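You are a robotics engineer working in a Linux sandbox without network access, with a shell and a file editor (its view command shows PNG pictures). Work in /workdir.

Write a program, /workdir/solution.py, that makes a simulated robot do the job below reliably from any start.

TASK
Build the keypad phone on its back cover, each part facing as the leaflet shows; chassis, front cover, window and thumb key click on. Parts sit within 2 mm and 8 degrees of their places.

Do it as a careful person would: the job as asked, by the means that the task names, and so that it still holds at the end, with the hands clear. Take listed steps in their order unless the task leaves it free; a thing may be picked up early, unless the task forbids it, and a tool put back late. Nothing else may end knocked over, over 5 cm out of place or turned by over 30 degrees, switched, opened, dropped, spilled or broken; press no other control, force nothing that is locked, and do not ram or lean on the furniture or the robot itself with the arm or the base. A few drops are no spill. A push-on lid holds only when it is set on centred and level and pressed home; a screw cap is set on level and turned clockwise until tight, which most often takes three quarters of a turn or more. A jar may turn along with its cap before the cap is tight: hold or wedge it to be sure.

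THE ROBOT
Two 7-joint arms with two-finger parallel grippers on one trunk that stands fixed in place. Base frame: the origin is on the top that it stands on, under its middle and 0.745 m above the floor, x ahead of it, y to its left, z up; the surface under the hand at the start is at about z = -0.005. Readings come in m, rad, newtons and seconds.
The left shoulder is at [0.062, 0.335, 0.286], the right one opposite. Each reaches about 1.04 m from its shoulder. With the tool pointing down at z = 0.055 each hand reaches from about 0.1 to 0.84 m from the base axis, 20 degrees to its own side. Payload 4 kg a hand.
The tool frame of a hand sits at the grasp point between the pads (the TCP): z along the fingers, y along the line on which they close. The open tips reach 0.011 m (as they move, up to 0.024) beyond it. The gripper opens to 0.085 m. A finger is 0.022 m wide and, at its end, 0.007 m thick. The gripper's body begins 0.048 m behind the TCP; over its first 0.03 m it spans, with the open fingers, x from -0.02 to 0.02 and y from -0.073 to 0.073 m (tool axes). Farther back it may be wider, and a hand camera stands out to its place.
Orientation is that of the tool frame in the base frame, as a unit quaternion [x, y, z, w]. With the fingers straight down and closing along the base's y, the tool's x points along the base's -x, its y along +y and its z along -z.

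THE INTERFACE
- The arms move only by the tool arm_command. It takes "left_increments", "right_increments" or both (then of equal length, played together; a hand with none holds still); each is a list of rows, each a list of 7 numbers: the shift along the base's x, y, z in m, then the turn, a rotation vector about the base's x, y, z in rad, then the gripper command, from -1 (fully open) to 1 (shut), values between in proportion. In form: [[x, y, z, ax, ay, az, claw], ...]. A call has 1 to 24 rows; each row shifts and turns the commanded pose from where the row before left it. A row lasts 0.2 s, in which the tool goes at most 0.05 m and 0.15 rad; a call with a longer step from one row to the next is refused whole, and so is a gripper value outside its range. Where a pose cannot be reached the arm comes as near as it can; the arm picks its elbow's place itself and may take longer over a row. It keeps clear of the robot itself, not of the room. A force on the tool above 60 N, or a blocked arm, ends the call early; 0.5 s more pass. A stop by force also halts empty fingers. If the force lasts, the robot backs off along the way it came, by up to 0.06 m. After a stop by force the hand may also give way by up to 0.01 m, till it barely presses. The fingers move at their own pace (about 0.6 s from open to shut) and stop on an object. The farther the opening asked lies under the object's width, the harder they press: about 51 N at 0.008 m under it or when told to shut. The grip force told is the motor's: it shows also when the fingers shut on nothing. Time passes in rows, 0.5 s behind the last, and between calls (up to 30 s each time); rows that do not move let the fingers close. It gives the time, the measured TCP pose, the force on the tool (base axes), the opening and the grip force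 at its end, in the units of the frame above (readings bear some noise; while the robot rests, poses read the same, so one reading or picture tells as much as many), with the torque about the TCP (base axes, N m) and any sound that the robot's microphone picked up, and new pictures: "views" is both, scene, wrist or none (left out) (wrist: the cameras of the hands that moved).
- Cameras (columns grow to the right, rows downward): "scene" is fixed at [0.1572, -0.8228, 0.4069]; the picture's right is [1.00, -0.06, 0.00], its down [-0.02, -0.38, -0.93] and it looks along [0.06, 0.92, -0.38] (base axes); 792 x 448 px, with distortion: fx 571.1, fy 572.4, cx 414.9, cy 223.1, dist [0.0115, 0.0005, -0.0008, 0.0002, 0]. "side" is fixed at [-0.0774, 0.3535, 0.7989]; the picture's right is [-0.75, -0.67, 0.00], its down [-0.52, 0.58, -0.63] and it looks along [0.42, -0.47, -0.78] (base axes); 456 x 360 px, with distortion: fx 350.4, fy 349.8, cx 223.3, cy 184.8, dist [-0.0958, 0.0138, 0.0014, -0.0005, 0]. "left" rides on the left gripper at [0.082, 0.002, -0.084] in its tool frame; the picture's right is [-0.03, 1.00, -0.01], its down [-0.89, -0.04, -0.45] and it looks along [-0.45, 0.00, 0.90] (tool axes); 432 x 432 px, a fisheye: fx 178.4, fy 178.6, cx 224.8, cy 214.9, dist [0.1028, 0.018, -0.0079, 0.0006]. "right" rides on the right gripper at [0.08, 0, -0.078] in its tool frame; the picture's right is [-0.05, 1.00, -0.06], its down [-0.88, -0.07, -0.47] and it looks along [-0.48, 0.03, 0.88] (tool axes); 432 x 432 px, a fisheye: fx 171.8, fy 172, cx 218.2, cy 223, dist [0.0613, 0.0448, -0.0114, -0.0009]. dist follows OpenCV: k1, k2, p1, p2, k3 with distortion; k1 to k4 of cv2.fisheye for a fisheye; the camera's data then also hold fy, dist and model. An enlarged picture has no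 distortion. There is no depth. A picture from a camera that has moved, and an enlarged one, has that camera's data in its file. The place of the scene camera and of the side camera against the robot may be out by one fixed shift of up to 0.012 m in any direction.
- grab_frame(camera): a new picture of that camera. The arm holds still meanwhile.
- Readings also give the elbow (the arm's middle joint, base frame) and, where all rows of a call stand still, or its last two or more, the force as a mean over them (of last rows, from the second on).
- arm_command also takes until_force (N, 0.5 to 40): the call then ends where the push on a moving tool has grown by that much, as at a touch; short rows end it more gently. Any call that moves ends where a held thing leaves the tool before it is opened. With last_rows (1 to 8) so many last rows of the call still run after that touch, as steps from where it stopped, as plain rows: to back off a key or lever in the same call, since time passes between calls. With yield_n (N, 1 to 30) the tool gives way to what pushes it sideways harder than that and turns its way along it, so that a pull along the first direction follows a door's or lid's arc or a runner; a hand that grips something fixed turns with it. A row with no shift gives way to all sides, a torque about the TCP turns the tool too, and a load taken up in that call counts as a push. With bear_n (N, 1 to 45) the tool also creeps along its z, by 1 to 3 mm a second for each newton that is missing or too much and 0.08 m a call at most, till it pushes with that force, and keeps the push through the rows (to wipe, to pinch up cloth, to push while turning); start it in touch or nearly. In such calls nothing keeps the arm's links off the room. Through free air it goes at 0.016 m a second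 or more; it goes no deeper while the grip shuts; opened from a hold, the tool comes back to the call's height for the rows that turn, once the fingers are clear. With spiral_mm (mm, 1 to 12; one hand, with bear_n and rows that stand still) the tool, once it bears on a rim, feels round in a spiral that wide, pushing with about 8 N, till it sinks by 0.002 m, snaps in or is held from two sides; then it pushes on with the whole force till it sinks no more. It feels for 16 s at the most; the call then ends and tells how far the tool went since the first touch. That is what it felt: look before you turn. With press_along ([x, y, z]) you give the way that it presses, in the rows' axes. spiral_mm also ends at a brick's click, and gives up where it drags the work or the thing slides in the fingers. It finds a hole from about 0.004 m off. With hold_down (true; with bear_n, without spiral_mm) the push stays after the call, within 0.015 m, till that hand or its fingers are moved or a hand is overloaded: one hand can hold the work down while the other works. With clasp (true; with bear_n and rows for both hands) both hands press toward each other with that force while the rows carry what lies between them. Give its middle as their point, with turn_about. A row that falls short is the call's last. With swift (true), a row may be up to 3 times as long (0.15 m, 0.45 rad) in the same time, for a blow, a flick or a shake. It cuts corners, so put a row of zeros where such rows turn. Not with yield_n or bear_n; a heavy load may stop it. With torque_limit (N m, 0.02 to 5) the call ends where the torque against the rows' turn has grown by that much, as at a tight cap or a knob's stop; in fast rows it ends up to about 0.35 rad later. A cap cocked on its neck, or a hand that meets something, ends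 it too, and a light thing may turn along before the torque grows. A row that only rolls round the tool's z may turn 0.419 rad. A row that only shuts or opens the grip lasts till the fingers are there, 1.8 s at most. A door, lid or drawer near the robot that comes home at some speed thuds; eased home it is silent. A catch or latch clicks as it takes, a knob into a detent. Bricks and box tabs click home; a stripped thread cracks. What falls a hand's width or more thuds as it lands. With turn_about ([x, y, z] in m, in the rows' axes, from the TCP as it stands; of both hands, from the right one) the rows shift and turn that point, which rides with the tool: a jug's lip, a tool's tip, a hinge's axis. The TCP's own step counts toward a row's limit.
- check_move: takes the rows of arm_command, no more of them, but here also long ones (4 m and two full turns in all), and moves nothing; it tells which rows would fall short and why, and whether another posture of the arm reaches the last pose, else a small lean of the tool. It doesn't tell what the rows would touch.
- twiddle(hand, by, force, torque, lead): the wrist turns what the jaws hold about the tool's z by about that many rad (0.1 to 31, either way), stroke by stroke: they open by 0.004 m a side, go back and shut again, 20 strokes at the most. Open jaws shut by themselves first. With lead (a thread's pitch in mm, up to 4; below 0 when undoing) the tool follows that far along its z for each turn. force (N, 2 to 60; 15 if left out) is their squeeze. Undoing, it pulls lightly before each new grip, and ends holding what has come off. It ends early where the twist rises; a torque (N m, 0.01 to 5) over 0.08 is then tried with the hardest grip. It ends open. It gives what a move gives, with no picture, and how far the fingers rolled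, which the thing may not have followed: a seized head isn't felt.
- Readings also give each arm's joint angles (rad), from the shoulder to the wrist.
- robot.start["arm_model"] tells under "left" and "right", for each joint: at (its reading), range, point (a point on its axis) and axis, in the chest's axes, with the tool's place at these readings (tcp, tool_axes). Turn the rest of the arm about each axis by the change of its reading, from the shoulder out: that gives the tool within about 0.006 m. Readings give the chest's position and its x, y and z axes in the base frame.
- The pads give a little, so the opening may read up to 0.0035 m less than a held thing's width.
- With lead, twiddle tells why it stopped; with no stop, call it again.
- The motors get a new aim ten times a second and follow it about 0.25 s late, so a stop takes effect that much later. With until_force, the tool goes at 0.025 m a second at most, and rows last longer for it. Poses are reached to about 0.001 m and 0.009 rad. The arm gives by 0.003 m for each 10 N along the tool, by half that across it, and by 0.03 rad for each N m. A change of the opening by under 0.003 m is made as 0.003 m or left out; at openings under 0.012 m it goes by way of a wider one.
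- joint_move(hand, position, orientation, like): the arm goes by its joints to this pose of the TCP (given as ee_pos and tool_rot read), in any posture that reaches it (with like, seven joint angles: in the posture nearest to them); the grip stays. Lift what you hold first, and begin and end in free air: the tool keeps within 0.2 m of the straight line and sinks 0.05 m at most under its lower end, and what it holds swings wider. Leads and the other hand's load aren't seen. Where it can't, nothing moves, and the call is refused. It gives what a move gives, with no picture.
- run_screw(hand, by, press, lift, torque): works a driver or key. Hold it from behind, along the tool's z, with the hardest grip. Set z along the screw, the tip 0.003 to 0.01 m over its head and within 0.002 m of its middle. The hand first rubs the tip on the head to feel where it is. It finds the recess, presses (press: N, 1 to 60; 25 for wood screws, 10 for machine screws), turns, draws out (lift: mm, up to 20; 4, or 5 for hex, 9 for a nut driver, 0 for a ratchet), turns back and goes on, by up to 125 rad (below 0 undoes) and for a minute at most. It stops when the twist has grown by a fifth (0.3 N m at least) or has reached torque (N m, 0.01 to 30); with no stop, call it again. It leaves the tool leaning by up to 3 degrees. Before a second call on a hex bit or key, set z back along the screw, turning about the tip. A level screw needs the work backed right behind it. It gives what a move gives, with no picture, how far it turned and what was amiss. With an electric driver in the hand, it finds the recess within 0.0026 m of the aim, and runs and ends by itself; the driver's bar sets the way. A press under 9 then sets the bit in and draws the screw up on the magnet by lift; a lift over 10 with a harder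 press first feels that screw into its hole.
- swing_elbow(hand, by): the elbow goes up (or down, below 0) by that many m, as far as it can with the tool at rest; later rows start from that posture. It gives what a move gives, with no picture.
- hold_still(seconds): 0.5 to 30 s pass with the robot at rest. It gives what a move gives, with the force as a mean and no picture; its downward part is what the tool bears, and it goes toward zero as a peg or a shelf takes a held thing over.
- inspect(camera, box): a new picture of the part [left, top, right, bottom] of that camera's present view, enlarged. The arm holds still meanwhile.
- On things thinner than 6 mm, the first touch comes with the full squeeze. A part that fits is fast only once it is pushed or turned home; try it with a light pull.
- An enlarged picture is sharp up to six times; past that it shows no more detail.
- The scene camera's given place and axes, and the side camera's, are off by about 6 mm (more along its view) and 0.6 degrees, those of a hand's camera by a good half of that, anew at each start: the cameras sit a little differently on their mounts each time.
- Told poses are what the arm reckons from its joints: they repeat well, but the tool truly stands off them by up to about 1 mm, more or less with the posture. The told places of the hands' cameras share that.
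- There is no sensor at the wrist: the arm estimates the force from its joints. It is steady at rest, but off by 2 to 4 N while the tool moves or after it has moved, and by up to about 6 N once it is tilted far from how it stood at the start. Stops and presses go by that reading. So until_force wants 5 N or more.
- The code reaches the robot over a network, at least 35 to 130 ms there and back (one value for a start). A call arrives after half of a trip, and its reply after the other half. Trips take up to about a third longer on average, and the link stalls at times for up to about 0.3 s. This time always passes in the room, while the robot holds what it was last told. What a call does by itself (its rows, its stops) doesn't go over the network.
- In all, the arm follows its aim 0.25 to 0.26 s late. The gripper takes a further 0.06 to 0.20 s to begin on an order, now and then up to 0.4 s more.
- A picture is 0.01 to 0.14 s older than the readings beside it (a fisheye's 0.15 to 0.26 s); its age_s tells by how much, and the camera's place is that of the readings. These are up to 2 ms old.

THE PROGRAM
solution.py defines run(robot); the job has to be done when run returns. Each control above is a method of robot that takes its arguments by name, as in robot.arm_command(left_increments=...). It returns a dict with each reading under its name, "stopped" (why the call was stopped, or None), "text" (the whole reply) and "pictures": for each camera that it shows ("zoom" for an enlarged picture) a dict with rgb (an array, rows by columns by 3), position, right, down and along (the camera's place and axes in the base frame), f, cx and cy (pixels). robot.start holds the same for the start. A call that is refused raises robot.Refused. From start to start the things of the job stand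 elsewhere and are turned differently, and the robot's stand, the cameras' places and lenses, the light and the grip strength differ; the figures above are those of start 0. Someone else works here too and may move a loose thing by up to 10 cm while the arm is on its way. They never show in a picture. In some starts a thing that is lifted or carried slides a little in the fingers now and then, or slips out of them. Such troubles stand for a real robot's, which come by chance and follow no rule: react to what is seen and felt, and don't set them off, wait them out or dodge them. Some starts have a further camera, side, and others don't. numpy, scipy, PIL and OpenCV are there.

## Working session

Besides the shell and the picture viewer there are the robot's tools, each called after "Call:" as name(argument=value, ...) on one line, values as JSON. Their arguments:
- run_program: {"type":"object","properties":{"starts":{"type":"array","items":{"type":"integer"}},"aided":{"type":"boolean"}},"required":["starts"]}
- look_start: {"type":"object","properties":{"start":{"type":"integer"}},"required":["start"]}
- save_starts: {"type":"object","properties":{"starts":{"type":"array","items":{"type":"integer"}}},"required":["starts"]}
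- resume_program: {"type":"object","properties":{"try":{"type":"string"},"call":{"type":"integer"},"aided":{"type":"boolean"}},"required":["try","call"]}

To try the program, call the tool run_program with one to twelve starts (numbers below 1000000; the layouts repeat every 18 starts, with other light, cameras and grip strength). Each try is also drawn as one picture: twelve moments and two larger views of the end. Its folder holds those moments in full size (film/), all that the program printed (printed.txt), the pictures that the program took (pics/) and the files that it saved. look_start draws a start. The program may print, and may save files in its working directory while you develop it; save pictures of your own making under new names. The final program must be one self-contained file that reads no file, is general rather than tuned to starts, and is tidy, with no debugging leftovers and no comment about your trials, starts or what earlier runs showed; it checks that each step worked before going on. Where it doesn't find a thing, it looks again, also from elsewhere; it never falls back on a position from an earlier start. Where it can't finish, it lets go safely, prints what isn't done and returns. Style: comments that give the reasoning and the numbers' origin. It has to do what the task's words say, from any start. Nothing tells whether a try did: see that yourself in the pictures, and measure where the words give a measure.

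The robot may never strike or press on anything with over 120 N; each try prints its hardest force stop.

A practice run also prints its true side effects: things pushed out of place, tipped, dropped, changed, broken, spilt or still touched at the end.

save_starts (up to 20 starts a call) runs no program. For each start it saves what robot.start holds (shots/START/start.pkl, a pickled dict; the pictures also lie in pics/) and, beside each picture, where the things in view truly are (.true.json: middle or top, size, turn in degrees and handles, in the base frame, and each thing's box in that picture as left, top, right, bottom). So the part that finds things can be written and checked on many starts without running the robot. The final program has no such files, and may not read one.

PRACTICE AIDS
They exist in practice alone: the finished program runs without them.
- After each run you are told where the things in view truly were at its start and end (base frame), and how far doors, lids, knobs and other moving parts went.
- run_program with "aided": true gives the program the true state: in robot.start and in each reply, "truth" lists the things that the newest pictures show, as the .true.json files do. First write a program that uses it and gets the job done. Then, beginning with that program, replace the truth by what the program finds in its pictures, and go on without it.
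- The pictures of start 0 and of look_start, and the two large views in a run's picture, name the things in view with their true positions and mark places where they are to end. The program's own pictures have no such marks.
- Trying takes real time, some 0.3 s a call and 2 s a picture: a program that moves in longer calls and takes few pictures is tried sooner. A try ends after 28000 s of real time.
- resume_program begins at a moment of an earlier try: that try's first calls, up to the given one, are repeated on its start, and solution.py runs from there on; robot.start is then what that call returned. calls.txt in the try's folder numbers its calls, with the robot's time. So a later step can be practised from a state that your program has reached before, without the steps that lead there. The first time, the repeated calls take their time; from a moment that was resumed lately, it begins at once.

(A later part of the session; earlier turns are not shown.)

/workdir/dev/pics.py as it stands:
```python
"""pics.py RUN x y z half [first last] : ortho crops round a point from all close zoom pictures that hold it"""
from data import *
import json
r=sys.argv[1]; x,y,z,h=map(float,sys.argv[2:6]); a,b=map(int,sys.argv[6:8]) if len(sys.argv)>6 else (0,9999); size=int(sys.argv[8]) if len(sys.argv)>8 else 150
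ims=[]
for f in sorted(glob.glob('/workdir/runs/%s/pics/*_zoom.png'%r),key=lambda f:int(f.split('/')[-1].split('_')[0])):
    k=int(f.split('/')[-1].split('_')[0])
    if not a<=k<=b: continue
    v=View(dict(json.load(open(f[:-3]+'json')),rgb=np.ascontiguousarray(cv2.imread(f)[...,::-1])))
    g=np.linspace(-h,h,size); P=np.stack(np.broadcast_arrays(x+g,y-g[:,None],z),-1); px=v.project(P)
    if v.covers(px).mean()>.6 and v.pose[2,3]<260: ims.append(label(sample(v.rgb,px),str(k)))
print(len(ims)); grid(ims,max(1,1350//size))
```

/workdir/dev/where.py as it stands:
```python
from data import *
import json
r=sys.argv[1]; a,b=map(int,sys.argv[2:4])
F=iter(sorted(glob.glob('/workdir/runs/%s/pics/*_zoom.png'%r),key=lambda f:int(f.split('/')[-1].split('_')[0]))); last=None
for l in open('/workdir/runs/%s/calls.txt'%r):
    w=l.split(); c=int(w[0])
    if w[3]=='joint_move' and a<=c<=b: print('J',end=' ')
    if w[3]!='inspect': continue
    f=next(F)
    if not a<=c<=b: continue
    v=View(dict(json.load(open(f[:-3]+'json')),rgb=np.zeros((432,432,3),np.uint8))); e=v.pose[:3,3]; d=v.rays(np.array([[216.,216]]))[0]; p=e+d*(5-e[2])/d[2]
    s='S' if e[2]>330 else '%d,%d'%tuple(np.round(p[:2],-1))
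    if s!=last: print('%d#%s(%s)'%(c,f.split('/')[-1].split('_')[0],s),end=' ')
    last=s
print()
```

Call:
run_program(starts=[1053,1056,1057,1058,1059,1060,1061,1062,1063,1064,1065,1071])

```text
start 1053: the program ran to its end; ended at 865 s after 649 calls; force stops 0; side effects: none; picture: runs/056_start1053/film.png
truly, at the start (base frame, m): phone battery middle [0.417, 0.017, 0.013], turned -78.0 degrees; loudspeaker middle [0.362, 0.13, 0.005], turned -66.0 degrees; camera module middle [0.4, 0.143, 0.013], turned -87.0 degrees; buzzer motor middle [0.374, -0.234, 0.005], turned -84.0 degrees; earpiece middle [0.41, -0.21, 0.006], turned -52.0 degrees; main board middle [0.303, -0.214, 0.012], turned -86.0 degrees; screen module middle [0.28, -0.292, 0.011], turned -92.0 degrees; keypad middle [0.359, -0.284, 0.014], turned -87.0 degrees; chassis middle [0.301, 0.06, 0.009], turned -94.0 degrees; front cover middle [0.284, 0.248, 0.003], turned -80.0 degrees; screen window middle [0.273, -0.365, 0.01], turned -90.0 degrees; thumb key middle [0.406, -0.301, 0.004], turned 107.0 degrees; keypad phone leaflet middle [0.57, -0.104, 0.121], turned -85.0 degrees; back cover middle [0.325, -0.1, 0.006], turned -87.0 degrees; green round plug middle [0.311, 0.342, 0.003], turned -177.0 degrees; blue small plug middle [0.261, 0.361, 0.002], turned 128.0 degrees
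truly, at the end (base frame, m): phone battery middle [0.299, -0.102, 0.008], turned -88.0 degrees; loudspeaker middle [0.345, -0.099, 0.007], turned -65.0 degrees; camera module middle [0.369, -0.099, 0.008], turned -88.0 degrees; buzzer motor middle [0.372, -0.086, 0.017], turned -168.0 degrees; earpiece middle [0.373, -0.108, 0.017], turned -88.0 degrees; main board middle [0.316, -0.101, 0.017], turned -88.0 degrees; screen module middle [0.34, -0.1, 0.019], turned -88.0 degrees; keypad middle [0.292, -0.102, 0.022], turned -88.0 degrees; chassis middle [0.325, -0.1, 0.014], turned -88.0 degrees; front cover middle [0.325, -0.1, 0.02], turned -87.0 degrees; screen window middle [0.34, -0.1, 0.025], turned -86.0 degrees; thumb key middle [0.303, -0.101, 0.026], turned 126.0 degrees
The phone is built.

start 1056: the program ran to its end; ended at 953 s after 685 calls; force stops 0; side effects: none; picture: runs/056_start1056/film.png
truly, at the start (base frame, m): phone battery middle [0.173, 0.164, 0.005], turned -44.0 degrees; loudspeaker middle [0.138, 0.197, -0.002], turned -33.0 degrees; camera module middle [0.074, 0.252, 0.005], turned -46.0 degrees; buzzer motor middle [0.272, 0.035, -0.002], turned -60.0 degrees; earpiece middle [0.298, 0.007, -0.002], turned -46.0 degrees; main board middle [0.254, -0.073, 0.004], turned -59.0 degrees; screen module middle [0.277, -0.138, 0.003], turned -43.0 degrees; keypad middle [0.329, -0.102, 0.006], turned -46.0 degrees; chassis middle [0.029, 0.183, 0.001], turned -35.0 degrees; front cover middle [0.1, 0.087, 0.0], turned -52.0 degrees; screen window middle [0.312, -0.212, 0.003], turned -48.0 degrees; thumb key middle [0.368, -0.035, -0.003], turned 70.0 degrees; keypad phone leaflet middle [0.409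, 0.177, 0.132], turned -44.0 degrees; back cover middle [0.176, 0.019, -0.002], turned -46.0 degrees
truly, at the end (base frame, m): phone battery middle [0.158, 0.002, 0.0], turned -46.0 degrees; loudspeaker middle [0.192, 0.033, 0.0], turned 13.0 degrees; camera module middle [0.209, 0.05, 0.0], turned -46.0 degrees; buzzer motor middle [0.202, 0.062, 0.01], turned -141.0 degrees; earpiece middle [0.217, 0.046, 0.01], turned -46.0 degrees; main board middle [0.171, 0.014, 0.009], turned -46.0 degrees; screen module middle [0.188, 0.03, 0.012], turned -46.0 degrees; keypad middle [0.153, -0.003, 0.014], turned -46.0 degrees; chassis middle [0.177, 0.019, 0.007], turned -46.0 degrees; front cover middle [0.177, 0.019, 0.012], turned -45.0 degrees; screen window middle [0.188, 0.03, 0.018], turned -46.0 degrees; thumb key middle [0.161, 0.005, 0.019], turned 115.0 degrees
The phone is built.

start 1057: the program ran to its end; ended at 786 s after 648 calls; force stops 0; side effects: none; picture: runs/056_start1057/film.png
truly, at the start (base frame, m): phone battery middle [0.293, 0.098, 0.011], turned -91.0 degrees; loudspeaker middle [0.175, 0.18, 0.004], turned -67.0 degrees; camera module middle [0.314, 0.233, 0.011], turned -96.0 degrees; buzzer motor middle [0.264, -0.064, 0.003], turned -110.0 degrees; earpiece middle [0.253, -0.181, 0.003], turned -71.0 degrees; main board middle [0.159, -0.105, 0.01], turned -90.0 degrees; screen module middle [0.132, -0.25, 0.01], turned -93.0 degrees; keypad middle [0.209, -0.176, 0.012], turned -103.0 degrees; chassis middle [0.213, 0.309, 0.006], turned 146.0 degrees; front cover middle [0.176, 0.088, 0.006], turned -103.0 degrees; screen window middle [0.14, -0.177, 0.009], turned -88.0 degrees; thumb key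 middle [0.257, -0.252, 0.003], turned 4.0 degrees; keypad phone leaflet middle [0.476, 0.02, 0.119], turned -90.0 degrees; back cover middle [0.203, 0.005, 0.004], turned -96.0 degrees
truly, at the end (base frame, m): phone battery middle [0.178, 0.008, 0.006], turned -96.0 degrees; loudspeaker middle [0.223, 0.003, 0.006], turned -62.0 degrees; camera module middle [0.247, 0.001, 0.006], turned -96.0 degrees; buzzer motor middle [0.251, 0.013, 0.016], turned -26.0 degrees; earpiece middle [0.249, -0.009, 0.016], turned -96.0 degrees; main board middle [0.193, 0.006, 0.015], turned -96.0 degrees; screen module middle [0.217, 0.003, 0.018], turned -96.0 degrees; keypad middle [0.169, 0.008, 0.02], turned -96.0 degrees; chassis middle [0.203, 0.005, 0.012], turned -96.0 degrees; front cover middle [0.203, 0.005, 0.018], turned -96.0 degrees; screen window middle [0.218, 0.004, 0.024], turned -95.0 degrees; thumb key middle [0.18, 0.007, 0.025], turned -2.0 degrees
speaker: stopped in row 5 (right hand): the held thing left the tool; the commanded pose is now the measured one
The phone is built.

start 1058: the program ran to its end; ended at 917 s after 695 calls; force stops 0; side effects: none; picture: runs/056_start1058/film.png
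truly, at the start (base frame, m): phone battery middle [0.364, 0.088, 0.014], turned -95.0 degrees; loudspeaker middle [0.366, 0.174, 0.007], turned -82.0 degrees; camera module middle [0.366, 0.206, 0.014], turned -89.0 degrees; buzzer motor middle [0.372, -0.126, 0.014], turned -89.0 degrees; earpiece middle [0.373, -0.181, 0.014], turned -89.0 degrees; main board middle [0.256, -0.14, 0.013], turned -79.0 degrees; screen module middle [0.24, -0.22, 0.013], turned -101.0 degrees; keypad middle [0.308, -0.192, 0.014], turned -94.0 degrees; chassis middle [0.237, 0.228, 0.011], turned 83.0 degrees; front cover middle [0.281, 0.112, 0.009], turned 178.0 degrees; screen window middle [0.248, -0.281, 0.012], turned -91.0 degrees; thumb key middle [0.3, -0.271, 0.006], turned -87.0 degrees; keypad phone leaflet middle [0.533, 0.047, 0.13], turned -87.0 degrees; back cover middle [0.283, -0.028, 0.008], turned -89.0 degrees; green round plug middle [0.288, 0.415, 0.005], turned -179.0 degrees; blue small plug middle [0.242, 0.398, 0.004], turned -131.0 degrees
truly, at the end (base frame, m): phone battery middle [0.259, -0.029, 0.009], turned -89.0 degrees; loudspeaker middle [0.303, -0.029, 0.009], turned -138.0 degrees; camera module middle [0.326, -0.028, 0.009], turned -89.0 degrees; buzzer motor middle [0.329, -0.015, 0.019], turned 176.0 degrees; earpiece middle [0.33, -0.037, 0.019], turned -89.0 degrees; main board middle [0.274, -0.029, 0.018], turned -89.0 degrees; screen module middle [0.298, -0.029, 0.021], turned -89.0 degrees; keypad middle [0.25, -0.029, 0.023], turned -89.0 degrees; chassis middle [0.283, -0.029, 0.015], turned -89.0 degrees; front cover middle [0.283, -0.029, 0.021], turned -89.0 degrees; screen window middle [0.298, -0.028, 0.027], turned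 -88.0 degrees; thumb key middle [0.261, -0.029, 0.028], turned -86.0 degrees
speaker: stopped in row 20 (left hand): the held thing left the tool; the commanded pose is now the measured one
The phone is built.

start 1059: the program ran to its end; ended at 818 s after 631 calls; force stops 0; side effects: none; picture: runs/056_start1059/film.png
truly, at the start (base frame, m): phone battery middle [0.32, 0.138, 0.014], turned -86.0 degrees; loudspeaker middle [0.279, 0.205, 0.007], turned -85.0 degrees; camera module middle [0.33, 0.263, 0.014], turned -93.0 degrees; buzzer motor middle [0.313, -0.069, 0.014], turned -93.0 degrees; earpiece middle [0.31, -0.123, 0.014], turned -93.0 degrees; main board middle [0.198, -0.081, 0.013], turned -75.0 degrees; screen module middle [0.167, -0.148, 0.013], turned -84.0 degrees; keypad middle [0.252, -0.152, 0.015], turned -109.0 degrees; chassis middle [0.202, 0.279, 0.01], turned 84.0 degrees; front cover middle [0.213, 0.148, 0.009], turned 70.0 degrees; screen window middle [0.165, -0.215, 0.012], turned -103.0 degrees; thumb key middle [0.304, -0.21, 0.006], turned -26.0 degrees; keypad phone leaflet middle [0.516, 0.018, 0.126], turned -96.0 degrees; back cover middle [0.231, 0.035, 0.007], turned -93.0 degrees; green round plug middle [0.266, 0.477, 0.005], turned 177.0 degrees
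truly, at the end (base frame, m): phone battery middle [0.206, 0.036, 0.009], turned -92.0 degrees; loudspeaker middle [0.251, 0.034, 0.009], turned -80.0 degrees; camera module middle [0.275, 0.032, 0.009], turned -93.0 degrees; buzzer motor middle [0.278, 0.045, 0.019], turned 172.0 degrees; earpiece middle [0.277, 0.023, 0.019], turned -93.0 degrees; main board middle [0.222, 0.035, 0.018], turned -93.0 degrees; screen module middle [0.246, 0.033, 0.021], turned -93.0 degrees; keypad middle [0.198, 0.036, 0.023], turned -93.0 degrees; chassis middle [0.231, 0.035, 0.015], turned -93.0 degrees; front cover middle [0.231, 0.035, 0.021], turned -93.0 degrees; screen window middle [0.246, 0.034, 0.026], turned -93.0 degrees; thumb key middle [0.209, 0.036, 0.027], turned -31.0 degrees
The phone is built.

start 1060: the program ran to its end; ended at 859 s after 642 calls; force stops 0; side effects: none; picture: runs/056_start1060/film.png
truly, at the start (base frame, m): phone battery middle [0.407, 0.091, 0.009], turned -80.0 degrees; loudspeaker middle [0.362, 0.209, 0.002], turned -100.0 degrees; camera module middle [0.412, 0.211, 0.009], turned -97.0 degrees; buzzer motor middle [0.372, -0.116, 0.008], turned -97.0 degrees; earpiece middle [0.365, -0.169, 0.008], turned -97.0 degrees; main board middle [0.233, -0.116, 0.008], turned -80.0 degrees; screen module middle [0.215, -0.186, 0.007], turned -94.0 degrees; keypad middle [0.293, -0.174, 0.009], turned -97.0 degrees; chassis middle [0.287, 0.293, 0.004], turned 139.0 degrees; front cover middle [0.292, 0.087, 0.004], turned 68.0 degrees; screen window middle [0.22, -0.254, 0.007], turned -103.0 degrees; thumb key middle [0.334, -0.242, 0.001], turned -150.0 degrees; keypad phone leaflet middle [0.554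, 0.009, 0.136], turned -96.0 degrees; green round plug middle [0.363, 0.43, 0.0], turned 173.0 degrees; blue small plug middle [0.295, 0.398, -0.001], turned 131.0 degrees; back cover middle [0.298, -0.008, 0.002], turned -97.0 degrees
truly, at the end (base frame, m): phone battery middle [0.273, -0.005, 0.004], turned -97.0 degrees; loudspeaker middle [0.317, -0.01, 0.004], turned -107.0 degrees; camera module middle [0.34, -0.013, 0.004], turned -96.0 degrees; buzzer motor middle [0.345, -0.001, 0.013], turned -16.0 degrees; earpiece middle [0.342, -0.023, 0.013], turned -97.0 degrees; main board middle [0.289, -0.008, 0.013], turned -97.0 degrees; screen module middle [0.312, -0.011, 0.015], turned -97.0 degrees; keypad middle [0.265, -0.005, 0.018], turned -97.0 degrees; chassis middle [0.298, -0.008, 0.01], turned -97.0 degrees; front cover middle [0.298, -0.008, 0.016], turned -97.0 degrees; screen window middle [0.312, -0.01, 0.021], turned -96.0 degrees; thumb key middle [0.276, -0.006, 0.022], turned -158.0 degrees
The phone is built.

start 1061: the program ran to its end; ended at 858 s after 647 calls; force stops 0; side effects: none; picture: runs/056_start1061/film.png
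truly, at the start (base frame, m): phone battery middle [0.354, 0.13, 0.01], turned -86.0 degrees; loudspeaker middle [0.337, 0.181, 0.003], turned -91.0 degrees; camera module middle [0.331, -0.118, 0.01], turned -94.0 degrees; buzzer motor middle [0.354, 0.253, 0.01], turned -94.0 degrees; earpiece middle [0.334, -0.066, 0.01], turned -82.0 degrees; main board middle [0.233, -0.059, 0.009], turned -83.0 degrees; screen module middle [0.195, -0.13, 0.009], turned -92.0 degrees; keypad middle [0.323, -0.16, 0.01], turned -89.0 degrees; chassis middle [0.24, 0.298, 0.006], turned -57.0 degrees; front cover middle [0.258, 0.15, 0.005], turned 132.0 degrees; screen window middle [0.194, -0.203, 0.008], turned -96.0 degrees; thumb key middle [0.273, -0.221, 0.002], turned 103.0 degrees; keypad phone leaflet middle [0.535, 0.007, 0.125], turned -92.0 degrees; back cover middle [0.256, 0.035, 0.004], turned -94.0 degrees; green round plug middle [0.295, 0.476, 0.002], turned 176.0 degrees; blue small plug middle [0.223, 0.457, 0.0], turned -179.0 degrees
truly, at the end (base frame, m): phone battery middle [0.233, 0.037, 0.005], turned -94.0 degrees; loudspeaker middle [0.276, 0.034, 0.005], turned -126.0 degrees; camera module middle [0.298, 0.032, 0.005], turned -94.0 degrees; earpiece middle [0.3, 0.023, 0.014], turned -94.0 degrees; main board middle [0.248, 0.036, 0.014], turned -94.0 degrees; screen module middle [0.271, 0.035, 0.016], turned -94.0 degrees; keypad middle [0.226, 0.038, 0.019], turned -94.0 degrees; chassis middle [0.256, 0.035, 0.011], turned -94.0 degrees; front cover middle [0.256, 0.035, 0.017], turned -94.0 degrees; screen window middle [0.271, 0.034, 0.022], turned -94.0 degrees; thumb key middle [0.236, 0.037, 0.023], turned 99.0 degrees
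The phone is built.

start 1062: the program ran to its end; ended at 789 s after 613 calls; force stops 0; side effects: none; picture: runs/056_start1062/film.png
truly, at the start (base frame, m): phone battery middle [0.357, 0.039, 0.01], turned -106.0 degrees; loudspeaker middle [0.342, 0.109, 0.009], turned -95.0 degrees; camera module middle [0.346, 0.167, 0.009], turned -94.0 degrees; buzzer motor middle [0.29, -0.174, 0.002], turned -114.0 degrees; earpiece middle [0.304, -0.143, 0.002], turned -92.0 degrees; main board middle [0.205, -0.177, 0.008], turned -84.0 degrees; screen module middle [0.159, -0.251, 0.008], turned -90.0 degrees; keypad middle [0.257, -0.247, 0.011], turned -81.0 degrees; chassis middle [0.23, 0.051, 0.006], turned -109.0 degrees; front cover middle [0.248, 0.179, 0.004], turned -137.0 degrees; screen window middle [0.159, -0.323, 0.007], turned -104.0 degrees; thumb key middle [0.261, -0.306, 0.001], turned -5.0 degrees; keypad phone leaflet middle [0.482, -0.152, 0.12], turned -94.0 degrees; back cover middle [0.24, -0.067, 0.002], turned -94.0 degrees
truly, at the end (base frame, m): phone battery middle [0.215, -0.066, 0.004], turned -94.0 degrees; loudspeaker middle [0.261, -0.069, 0.004], turned -100.0 degrees; camera module middle [0.285, -0.071, 0.004], turned -94.0 degrees; buzzer motor middle [0.289, -0.058, 0.014], turned -40.0 degrees; earpiece middle [0.287, -0.08, 0.014], turned -94.0 degrees; main board middle [0.232, -0.068, 0.014], turned -94.0 degrees; screen module middle [0.256, -0.07, 0.016], turned -94.0 degrees; keypad middle [0.207, -0.066, 0.019], turned -94.0 degrees; chassis middle [0.24, -0.068, 0.011], turned -94.0 degrees; front cover middle [0.24, -0.068, 0.017], turned -94.0 degrees; screen window middle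 [0.256, -0.069, 0.022], turned -94.0 degrees; thumb key middle [0.219, -0.067, 0.023], turned -10.0 degrees
chassis: stopped in row 6 (left hand): the held thing left the tool; the commanded pose is now the measured one
The phone is built.

start 1063: the program ran to its end; ended at 808 s after 616 calls; force stops 0; side effects: none; picture: runs/056_start1063/film.png
truly, at the start (base frame, m): phone battery middle [0.358, 0.182, 0.008], turned -93.0 degrees; loudspeaker middle [0.342, 0.231, 0.001], turned -89.0 degrees; camera module middle [0.359, 0.309, 0.008], turned -90.0 degrees; buzzer motor middle [0.362, 0.013, 0.0], turned -105.0 degrees; earpiece middle [0.344, -0.135, 0.0], turned -79.0 degrees; main board middle [0.247, -0.048, 0.007], turned -96.0 degrees; screen module middle [0.218, -0.129, 0.006], turned -78.0 degrees; keypad middle [0.29, -0.119, 0.009], turned -90.0 degrees; chassis middle [0.237, 0.315, 0.004], turned 100.0 degrees; front cover middle [0.249, 0.183, 0.003], turned -72.0 degrees; screen window middle [0.216, -0.191, 0.006], turned -90.0 degrees; thumb key middle [0.342, -0.167, 0.0], turned -76.0 degrees; keypad phone leaflet middle [0.523, -0.023, 0.117], turned -92.0 degrees; back cover middle [0.271, 0.069, 0.001], turned -90.0 degrees; green round plug middle [0.28, 0.512, -0.001], turned -180.0 degrees; blue small plug middle [0.205, 0.558, -0.003], turned -132.0 degrees
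truly, at the end (base frame, m): phone battery middle [0.246, 0.07, 0.003], turned -91.0 degrees; loudspeaker middle [0.291, 0.069, 0.003], turned -127.0 degrees; camera module middle [0.316, 0.068, 0.003], turned -91.0 degrees; buzzer motor middle [0.319, 0.081, 0.013], turned -13.0 degrees; earpiece middle [0.319, 0.059, 0.012], turned -91.0 degrees; main board middle [0.262, 0.069, 0.012], turned -91.0 degrees; screen module middle [0.286, 0.068, 0.015], turned -91.0 degrees; keypad middle [0.238, 0.069, 0.017], turned -91.0 degrees; chassis middle [0.271, 0.069, 0.009], turned -91.0 degrees; front cover middle [0.271, 0.069, 0.015], turned -91.0 degrees; screen window middle [0.286, 0.069, 0.021], turned -91.0 degrees; thumb key middle [0.249, 0.069, 0.022], turned -77.0 degrees
The phone is built.

start 1064: the program ran to its end; ended at 3092 s after 2711 calls; force stops 0; side effects: none; picture: runs/056_start1064/film.png
truly, at the start (base frame, m): phone battery middle [0.322, 0.18, 0.003], turned -111.0 degrees; loudspeaker middle [0.379, 0.153, 0.003], turned -97.0 degrees; camera module middle [0.388, 0.23, 0.01], turned -96.0 degrees; buzzer motor middle [0.355, -0.092, 0.009], turned -96.0 degrees; earpiece middle [0.35, -0.145, 0.009], turned -96.0 degrees; main board middle [0.249, -0.093, 0.009], turned -98.0 degrees; screen module middle [0.203, -0.157, 0.008], turned -118.0 degrees; keypad middle [0.289, -0.18, 0.011], turned -93.0 degrees; chassis middle [0.254, 0.319, 0.004], turned 127.0 degrees; front cover middle [0.294, 0.095, 0.005], turned -108.0 degrees; screen window middle [0.211, -0.227, 0.007], turned -101.0 degrees; thumb key middle [0.256, -0.215, 0.002], turned -24.0 degrees; keypad phone leaflet middle [0.521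, -0.13, 0.125], turned -95.0 degrees; back cover middle [0.281, 0.013, 0.003], turned -96.0 degrees
truly, at the end (base frame, m): phone battery middle [0.257, 0.017, 0.005], turned -98.0 degrees; loudspeaker middle [0.3, 0.01, 0.005], turned -168.0 degrees; camera module middle [0.322, 0.008, 0.005], turned -98.0 degrees; main board middle [0.272, 0.014, 0.014], turned -98.0 degrees; screen module middle [0.295, 0.011, 0.016], turned -98.0 degrees; keypad middle [0.25, 0.018, 0.018], turned -98.0 degrees; chassis middle [0.281, 0.013, 0.011], turned -98.0 degrees; front cover middle [0.28, 0.013, 0.018], turned -98.0 degrees; screen window middle [0.295, 0.011, 0.023], turned -97.0 degrees; thumb key middle [0.3, 0.1, 0.005], turned 5.0 degrees
thumb key: stopped in row 5 (left hand): the held thing left the tool; the commanded pose is now the measured one
thumb key: it is not to be seen
thumb key: stopped in row 6 (left hand): the force on the tool changed by as much as was asked; the commanded pose now lies on the row's line, as far along as the tool got
thumb key: it has been moved
thumb key: the fingers stand on something
thumb key: the fingers stand on something
thumb key: it is not to be seen
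thumb key: it is not to be seen
thumb key: the fingers stand on something
thumb key: the fingers stand on something
thumb key: the fingers closed to 9.5 mm instead of 12.0
thumb key: it has been moved
thumb key: the fingers stand on something
thumb key: stopped in row 3 (right hand): the force on the tool changed by as much as was asked; the commanded pose now lies on the row's line, as far along as the tool got
thumb key: it has been moved
Not fitted: thumb key

start 1065: the program ran to its end; ended at 814 s after 610 calls; force stops 0; side effects: none; picture: runs/056_start1065/film.png
truly, at the start (base frame, m): phone battery middle [0.329, 0.052, 0.013], turned -92.0 degrees; loudspeaker middle [0.322, 0.14, 0.006], turned -100.0 degrees; camera module middle [0.309, -0.259, 0.013], turned -93.0 degrees; buzzer motor middle [0.314, -0.15, 0.013], turned -93.0 degrees; earpiece middle [0.312, -0.205, 0.013], turned -93.0 degrees; main board middle [0.2, -0.146, 0.012], turned -95.0 degrees; screen module middle [0.166, -0.242, 0.011], turned -92.0 degrees; keypad middle [0.241, -0.231, 0.014], turned -93.0 degrees; chassis middle [0.204, 0.112, 0.009], turned -114.0 degrees; front cover middle [0.205, 0.221, 0.008], turned 41.0 degrees; screen window middle [0.162, -0.306, 0.011], turned -103.0 degrees; thumb key middle [0.331, 0.183, 0.012], turned -93.0 degrees; keypad phone leaflet middle [0.52, -0.02, 0.13], turned -95.0 degrees; back cover middle [0.232, -0.046, 0.006], turned -93.0 degrees; blue small plug middle [0.224, 0.346, 0.003], turned 170.0 degrees; green round plug middle [0.266, 0.395, 0.004], turned 177.0 degrees
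truly, at the end (base frame, m): phone battery middle [0.207, -0.045, 0.008], turned -94.0 degrees; loudspeaker middle [0.252, -0.047, 0.008], turned -43.0 degrees; camera module middle [0.275, -0.049, 0.008], turned -94.0 degrees; buzzer motor middle [0.279, -0.037, 0.018], turned -6.0 degrees; earpiece middle [0.278, -0.058, 0.018], turned -93.0 degrees; main board middle [0.223, -0.046, 0.017], turned -93.0 degrees; screen module middle [0.246, -0.048, 0.02], turned -93.0 degrees; keypad middle [0.199, -0.045, 0.022], turned -93.0 degrees; chassis middle [0.232, -0.046, 0.014], turned -93.0 degrees; front cover middle [0.232, -0.046, 0.02], turned -93.0 degrees; screen window middle [0.247, -0.047, 0.026], turned -93.0 degrees; thumb key middle [0.21, -0.045, 0.027], turned -96.0 degrees
The phone is built.

start 1071: the program ran to its end; ended at 973 s after 740 calls; force stops 0; side effects: none; picture: runs/056_start1071/film.png
truly, at the start (base frame, m): phone battery middle [0.417, 0.017, 0.013], turned -78.0 degrees; loudspeaker middle [0.362, 0.13, 0.005], turned -66.0 degrees; camera module middle [0.4, 0.143, 0.013], turned -87.0 degrees; buzzer motor middle [0.374, -0.234, 0.005], turned -84.0 degrees; earpiece middle [0.409, -0.21, 0.006], turned -52.0 degrees; main board middle [0.303, -0.214, 0.012], turned -86.0 degrees; screen module middle [0.28, -0.292, 0.011], turned -92.0 degrees; keypad middle [0.359, -0.284, 0.014], turned -87.0 degrees; chassis middle [0.301, 0.06, 0.009], turned -94.0 degrees; front cover middle [0.284, 0.248, 0.003], turned -80.0 degrees; screen window middle [0.273, -0.365, 0.01], turned -90.0 degrees; thumb key middle [0.406, -0.301, 0.004], turned 107.0 degrees; keypad phone leaflet middle [0.57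, -0.104, 0.121], turned -85.0 degrees; back cover middle [0.325, -0.1, 0.006], turned -87.0 degrees; green round plug middle [0.311, 0.342, 0.003], turned -177.0 degrees; blue small plug middle [0.261, 0.361, 0.002], turned 128.0 degrees
truly, at the end (base frame, m): phone battery middle [0.299, -0.102, 0.008], turned -88.0 degrees; loudspeaker middle [0.345, -0.099, 0.007], turned -66.0 degrees; camera module middle [0.37, -0.098, 0.008], turned -88.0 degrees; buzzer motor middle [0.372, -0.086, 0.017], turned -162.0 degrees; earpiece middle [0.372, -0.108, 0.017], turned -88.0 degrees; main board middle [0.315, -0.101, 0.017], turned -88.0 degrees; screen module middle [0.339, -0.1, 0.019], turned -88.0 degrees; keypad middle [0.291, -0.102, 0.022], turned -88.0 degrees; chassis middle [0.325, -0.1, 0.014], turned -88.0 degrees; front cover middle [0.325, -0.1, 0.02], turned -88.0 degrees; screen window middle [0.34, -0.1, 0.025], turned -89.0 degrees; thumb key middle [0.302, -0.101, 0.026], turned 125.0 degrees
The phone is built.
```

```bash
cd /workdir; dev/py dev/where.py 056_start1064 470 900; dev/py dev/pics.py 056_start1064 300 100 5 14 600 1000 130
```

```text
478#519(270,10) 498#540(210,-230) 513#556(310,10) 514#557(270,10) 518#561(310,10) 531#574(270,10) 553#597(250,-220) 574#618(260,-150) 577#621(250,-160) 580#625(S) 602#647(260,-190) J J 633#679(290,100) 639#685(S) 661#708(380,170) 667#714(340,-200) 673#720(380,230) 677#724(390,230) 682#729(S) 705#753(350,-90) 711#759(340,-150) 714#762(340,-140) 717#765(380,170) J J 727#775(280,40) 733#781(S) 755#804(240,20) 758#807(240,30) 761#810(250,20) 764#813(250,30) 767#816(240,20) 770#819(240,30) 773#822(270,-20) 779#828(250,0) 782#831(250,-10) 785#834(220,10) 788#837(220,20) 791#840(240,-10) 794#843(240,0)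 797#846(240,20) 800#850(240,30) 803#853(240,0) 809#859(S) 831#881(340,-200) 837#887(460,-10) 841#891(470,0) 846#896(480,-30) 850#900(480,-10) 854#905(500,-40) 858#909(510,-30) 862#913(220,10) 868#919(240,-10) 874#925(240,0) 880#931(240,20) 883#934(240,30) 886#937(240,20) 893#944(430,-230) 897#949(440,-220) 
2
```

View /tmp/m.png

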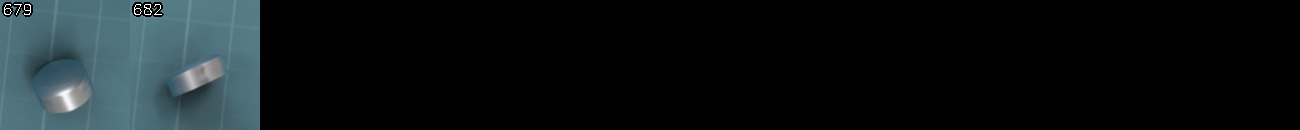

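```bash
cd /workdir; cmp solution.py dev/final_056.py && echo same; wc -l dev/src/*.py; cat dev/src/35_spot.py
```

```text
same
    93 dev/src/00_head.py
    94 dev/src/10_models.py
   149 dev/src/15_shape.py
    49 dev/src/20_view.py
   162 dev/src/30_fit.py
   269 dev/src/35_spot.py
    62 dev/src/40_calibrate.py
    77 dev/src/45_grasp.py
   220 dev/src/50_arm.py
   344 dev/src/60_bench.py
   414 dev/src/70_build.py
  1933 total
# ------------------------------------------------------------------ spotting parts

def overhead(views, low, high, z, pitch):
    """Join pictures taken from one place into a single one that looks straight down.

    It shows the rectangle low..high of the plane at height z, at `pitch` mm a pixel.
    What the hand hides or no picture holds is black and marked as not `seen`.
    """
    eye = views[0].pose[:3, 3]
    columns, rows = np.round((np.asarray(high) - low) / pitch).astype(int)
    view = View({"rgb": np.zeros((rows, columns, 3)), "f": (eye[2] - z) / pitch, "position": eye / 1000,
                 "cx": (eye[0] - low[0]) / pitch, "cy": (high[1] - eye[1]) / pitch,
                 "right": (1, 0, 0), "down": (0, -1, 0), "along": (0, 0, -1)})
    view.tool, view.gap, view.pitch = views[0].tool, views[0].gap, pitch
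    view.spots = np.stack(np.broadcast_arrays(
        low[0] + pitch * np.arange(columns), high[1] - pitch * np.arange(rows)[:, None], z), axis=-1)
    view.seen = np.zeros((rows, columns), bool)
    for source in views:
        pixels = source.project(view.spots)
        inside = source.covers(pixels, 1)
        smooth = cv2.GaussianBlur(source.rgb, (0, 0), 0.35 * source.focal[0] / view.focal[0])
        view.rgb[inside] = sample(smooth, pixels)[inside]
        view.seen |= inside
    coarse = view.spots[::4, ::4]
    free = np.isinf(cast(hand_things(view), eye, unit(coarse - eye).reshape(-1, 3)).depth)
    view.seen &= np.kron(free.reshape(coarse.shape[:2]), np.ones((4, 4), bool))[:rows, :columns]
    view.rgb[~view.seen] = 0
    return view


def tone(rgb):
    """Log brightness and two log colour ratios, each in units of its usual scatter."""
    mix = np.array([[1 / 3, 1 / 3, 1 / 3], [1, -1, 0], [0.5, 0.5, -1]]).T / (0.25, 0.1, 0.15)
    rgb = np.asarray(rgb, np.float32)
    # The offset keeps the weakest channel of a strong colour, which varies most, from ruling the ratios.
    return np.log(rgb + 10 + 0.12 * np.ptp(rgb, axis=-1, keepdims=True)) @ mix.astype(np.float32)


def resemblance(tones, material):
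    """From 0 to 1. The lamp's sheen pales plastic and brightens metal."""
    colour = PALETTE[material]
    looks = [np.hypot(colour, sheen * colour.max()) for sheen in (0, 0.25, 0.5)] + GLARE.get(MATERIALS[material], [])
    return 1 / (1 + np.min([((tones - tone(look)) ** 2).sum(-1) for look in looks], axis=0) / 6)


def stencils(materials, band):
    """For each material in a map of materials: +1 spread over it, -1 over a band round it, by its weight."""
    masks = {m: (materials == m).astype(np.float32) for m in np.unique(materials)
             if MATERIALS[m] not in ("ground", "clear", "unseen")}
    total = sum(np.sqrt(mask.sum()) for mask in masks.values())
    for material, mask in masks.items():
        around = cv2.dilate(mask, cv2.getStructuringElement(cv2.MORPH_ELLIPSE, (2 * band + 1,) * 2)) - mask
        yield material, (mask / mask.sum() - around / around.sum()) * np.sqrt(mask.sum()) / total


def grain(image, faint):
    """The direction of an image's edges (cosine and sine of twice the angle), fading below the slope `faint`."""
    dx, dy = (cv2.Sobel(image, -1, *order).reshape(*image.shape[:2], -1) / 8 for order in ((1, 0), (0, 1)))
    return np.stack([dx * dx - dy * dy, 2 * dx * dy]).sum(-1) / ((dx * dx + dy * dy).sum(-1) + faint ** 2)


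def spot(view, shape, lying, period, count):
    """The poses, with their scores, at which a part matches an overhead picture best.

    lying: the turn that lays it on a face; period: the yaw in degrees after which it looks the same.
    """
    step = max(1, int(round(min(shape.radius / 12, 2) / view.pitch)))
    pitch = step * view.pitch
    tones = tone(cv2.GaussianBlur(view.rgb, (0, 0), 0.3 * step)[::step, ::step])
    seen = view.seen[::step, ::step].astype(np.uint8)
    lying = lying @ shift(*-shape.middle)
    lying = shift(z=-np.percentile(apply(lying, shape.points)[:, 2], 75)) @ lying
    # The pattern is drawn three times finer than the picture, then turned and averaged down.
    half = int(shape.radius / pitch) + 4
    xs, ys = np.meshgrid(*[np.arange(-3 * half - 1, 3 * half + 2) * pitch / 3] * 2)
    origins = np.stack([xs, -ys, 50 + 0 * xs], axis=-1).reshape(-1, 3)
    top = cast([(shape, lying)], origins, np.tile((0.0, 0, -1), (len(origins), 1))).material.reshape(xs.shape)

    def turned(pattern, angle):
        pattern = cv2.warpAffine(pattern, cv2.getRotationMatrix2D((3 * half + 1,) * 2, angle, 1), xs.shape,
                                 borderMode=cv2.BORDER_REPLICATE)
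        return cv2.resize(pattern, (2 * half + 1,) * 2, interpolation=cv2.INTER_AREA)

    # Colours and edges count alike: glare, or a mat of the part's own hue, leaves only the edges.
    colours = [(resemblance(tones, material) * seen, 9 * stencil) for material, stencil in stencils(top, 6)]
    edges = [cv2.GaussianBlur(layer, (0, 0), 0.7) * cv2.erode(seen, np.ones((5, 5))) for layer in grain(tones, 0.2)]
    drawing = tone(PALETTE[top])
    angles = np.arange(0, period or 1, 7.5)
    scores = np.zeros((len(angles), *seen.shape), np.float32)
    for k, angle in enumerate(angles):
        lines = grain(turned(drawing, angle), 1.0)
        layers = [(alike, turned(stencil, angle)) for alike, stencil in colours]
        layers += zip(edges, lines / np.hypot(*lines).sum())
        scores[k] = sum(cv2.filter2D(layer, -1, pattern) for layer, pattern in layers) / 2
    best, found = scores.max(0) * cv2.erode(seen, np.ones((int(20 / pitch),) * 2)), []
    apart = max(shape.body.w / 2, 0.4 * shape.body.h)      # a long part also matches itself when shifted lengthwise
    for _ in range(count):
        row, column = np.unravel_index(best.argmax(), best.shape)
        if best[row, column] <= 0:
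            break
        angle = np.radians(angles[scores[:, row, column].argmax()])
        found.append((best[row, column], shift(*view.spots[row * step, column * step]) @ turn(z=angle) @ lying))
        cv2.circle(best, (int(column), int(row)), int(apart / pitch) + 1, 0, -1)
    return found


def likeness(view, shape, pose, others=()):
    """From 0 to 1: how far the picture shows the shape's colours where its top faces should be."""
    pixels = view.project(apply(pose, shape.points))
    pixels = np.stack(np.meshgrid(*np.linspace(pixels.min(0), pixels.max(0), 60).T), axis=-1).reshape(-1, 2)
    hits = cast([(shape, pose), *others, *hand_things(view)], view.pose[:3, 3], view.rays(pixels))
    colours = sample(view.rgb, pixels)
    shown = view.covers(pixels) & (hits.face >= 0) & (hits.face < 99) & (hits.upright == (abs(pose[2, 2]) < 0.5))
    masks = {m: shown & (hits.material == m) for m in np.unique(hits.material[shown]) if MATERIALS[m] != "clear"}
    if not masks:
        return 0.0
    alike = [resemblance(tone(np.median(colours[mask], axis=0)), material) for material, mask in masks.items()]
    return float(np.exp(np.average(np.log(alike), weights=[mask.sum() ** 0.25 for mask in masks.values()])))


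def closed_floor(view, pose):
    """Whether a cover is the back one.

    The front cover has the same outline and colour, but the ground shows through four fifths of its middle strip.
    The covers' yellowness is 4 or more, that of the mat and of the table under 1.
    """
    strip = apply(pose, [(x, y, 2) for x in (-6, 0, 6) for y in range(-36, 37, 4)])
    yellowness = tone(sample(view.rgb, view.project(strip)))[:, 2]
    return np.percentile(yellowness, 30) > 2.3


def ways_to_lie(name):
    """(turn, period) for each outline that a lying part may show. Only the small parts tumble when they fall."""
    ways = [(np.eye(4), PARTS[name].period)]
    if name in ("camera", "earpiece", "speaker"):
        ways += [(turn(x=np.pi), PARTS[name].period), (turn(x=np.pi / 2), 360)]
    if name == "buzzer":
        ways += [(turn(x=np.pi / 2), 180)]
    if name == "earpiece":
        ways += [(turn(y=np.pi / 2), 180)]
    return ways


def search(view, name, shape, count):
    """Likely poses of a part in an overhead picture, as (score, pose), judged by pattern, edges and colours."""
    found = []
    for k, (lying, period) in enumerate(ways_to_lie(name)):
        for score, pose in spot(view, shape, lying, period, count if k == 0 else 3):
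            pose, share = fit([view], shape, pose, [2, 2, 5, 0.03, 0.03, 0.08], radius=3)
            # The plain other faces are easily mistaken, and seldom up.
            found.append((np.sqrt(score * share * likeness(view, shape, pose)) * (0.7 if k else 1), pose))
    return found


def judge(views, shape, pose, leeway, others=(), radius=2.5):
    """Fit a pose and rate it by edges and colours: (score, pose). Glare may spoil the colours of one picture."""
    pose, share = fit(views, shape, pose, leeway, others, radius)
    return share * max(likeness(view, shape, pose, others) for view in views), pose


def best_of(scored):
    return max(scored, key=lambda item: item[0], default=(0.0, None))


def pin_down(views, name, shape, guess, radius):
    """The score and exact pose of a part within `radius` of a guess, from close pictures."""
    leeway = [2, 2, 2, 0.1, 0.1, 0.08]
    point, guesses = apply(guess, shape.middle), [guess]
    for view in views:
        flat = overhead([view], point[:2] - radius, point[:2] + radius, point[2] + shape.height / 2, 0.5)
        guesses += [pose for way in ways_to_lie(name) for _, pose in spot(flat, shape, *way, 2)]
    fits = [judge(views, shape, align(views, shape, guess, (6, 6, 14))[0], leeway) for guess in guesses]
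    # A plain underside has fewer edges to miss, so it has to win clearly.
    score, pose = max(fits, key=lambda item: item[0] * (0.75 if item[1][2, 2] < -0.5 else 1), default=(0.0, None))
    if pose is None:
        return score, pose
    middle = shift(*apply(pose, shape.middle))

    def level(pose):
        up = pose[:3, np.argmax(np.abs(pose[2, :3]))]
        axis = np.cross(up * np.sign(up[2]), (0, 0, 1))
        return middle @ turn(*unit(axis) * np.arcsin(norm(axis))) @ inv(middle) @ pose

    def best_turn(pose, leeway):
        """Parts that are nearly square or nearly symmetric also match a quarter or half turn off."""
        turns = [pose @ turn(z=np.radians(angle)) for angle in range(0, PARTS[name].period or 1, 90)]
        return best_of(judge(views, shape, align(views, shape, turned, (4, 4, 8))[0], leeway) for turned in turns)

    flat_score, flat = best_turn(level(pose), [2, 2, 2, 0.003, 0.003, 0.08])
    if flat_score < max(0.5, 0.93 * score):
        # It may lean on its block or on the phone: try slopes of 14, 29 and 43 degrees all round.
        slopes = [middle @ turn(*axis) @ inv(middle) @ flat for angle in (0.25, 0.5, 0.75) for axis in ring(0, angle)]
        slopes = sorted((align(views, shape, slope, (4, 4, 6)) for slope in slopes), key=lambda item: -item[1])
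        score, pose = best_of([(score, pose), *(judge(views, shape, slope, leeway) for slope, _ in slopes[:4])])
        score, pose = best_of([(score, pose), best_turn(pose, leeway)])
    return (flat_score, flat) if flat_score >= 0.9 * score else (score, pose)


def convincing(name, shape, score, pose, guess):
    """Whether a match is clearly the part, which scores about 0.6. Blocks and keys pass for a small part up to 0.4."""
    tumbled, expected = tilt(pose) > 0.9, tilt(guess) > 0.9
    if shape.round and abs(pose[2, 2]) < 0.7 and expected:      # a disc on its rim mirrors the mat and shows few edges
        return score > 0.25
    if name == "camera" and tumbled and not expected:      # an empty block looks just like its underside
        return False
    return score > (0.41 if shape.small else 0.32)


def mismatch(views, shape, pose):
    """How far the hues on all of a shape's faces are from those in the pictures."""
    misses = []
    for view in views:
        pixels = view.project(apply(pose, shape.points))
        pixels = np.stack(np.meshgrid(*np.linspace(pixels.min(0), pixels.max(0), 60).T), axis=-1).reshape(-1, 2)
        hits = cast([(shape, pose)], view.pose[:3, 3], view.rays(pixels))
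        miss = norm((tone(sample(view.rgb, pixels)) - tone(PALETTE[hits.material]))[:, 1:])
        misses.extend(miss[hits.face >= 0])
    return np.mean(misses)


def right_way_round(views, name, shape, pose, scale):
    """The pose as it is, or with top and underside swapped. A part on its side has to be pictured from both of them."""
    on_side = abs(pose[2, 2]) < 0.7 and shape.small
    if not on_side and name not in TELLTALES:
        return pose
    steepest = np.eye(3)[np.argmax(np.abs(pose[2, :2]))]
    ways = [pose, pose @ shift(z=shape.body.z0 + shape.body.z1) @ turn(*np.pi * steepest)]
    if on_side:
        ways = [fit(views, shape, way, [1, 1, 1, 0.003, 0.003, 0.05])[0] for way in ways]
    if name not in TELLTALES:
        note(" sides", [mismatch(views, shape, way) for way in ways])  #DEV
        return min(ways, key=lambda way: mismatch(views, shape, way))
    telltale = Shape([TELLTALES[name]], scale)
    ways.sort(key=lambda way: apply(way, telltale.height * UP)[2])
    under, over = (fit(views, telltale, way, [0.7] * 3 + [0.01] * 3, radius=1.5)[1] for way in ways)
    note(" telltale %.2f %.2f" % (under, over))  #DEV
    # In sight, most of its rim is found; lying underneath, next to none.
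    return ways[over > (under if on_side else 0.25)]


def held_pose(view, shape, hold, others):
    """Where a part sits in the fingers now: (score, pose in the tool frame, whether it has slid).

    The pads leave it free only to shift along their faces and to swing about the closing line.
    """
    pose = view.tool @ hold
    still, score = fit([view], shape, pose, [0.3, 0.3, 0.2, 0.004, 0.008, 0.004], others, 1.2, view.tool)
    middle = placed(view.tool, apply(pose, shape.middle))
    swung = [middle @ turn(y=angle) @ inv(middle) @ pose for angle in np.linspace(-0.3, 0.3, 7)]
    swung = [align([view], shape, guess, (8, 0, 4), others, view.tool) for guess in swung]
    swung.sort(key=lambda item: -item[1])
    slid_score, slid = best_of(fit([view], shape, guess, [1, 0.3, 1, 0.004, 0.05, 0.004], others, 2, view.tool)[::-1]
                               for guess, _ in swung[:3])
    moved = norm(view.project(apply(slid, shape.points)) - view.project(apply(still, shape.points))).max()
    moved *= norm(middle[:3, 3] - view.pose[:3, 3]) / view.focal[0]
    note("  held %.2f" % score, six(inv(middle) @ still @ inv(pose) @ middle), "slid %.2f %.1f" % (slid_score, moved), six(inv(middle) @ slid @ inv(pose) @ middle))  #DEV
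    # Edges of the phone behind it can pass for the part's, so a slide has to win clearly and keep the hues.
    clearly = slid_score > max((2 if shape.small else 1.3) * score, 0.45)
    if clearly and moved > 1 and mismatch([view], shape, slid) < mismatch([view], shape, still) + 0.2:
        return slid_score, inv(view.tool) @ slid, True
    return score, inv(view.tool) @ still, False


def mat_like(rgb, mat):
    """Where colours have the hue of the mat, which shadows deepen a little; blocks and table are grey."""
    hue = tone(mat)[1:]
    return norm(tone(rgb)[..., 1:] - 1.15 * hue) < 0.65 * norm(hue)
```

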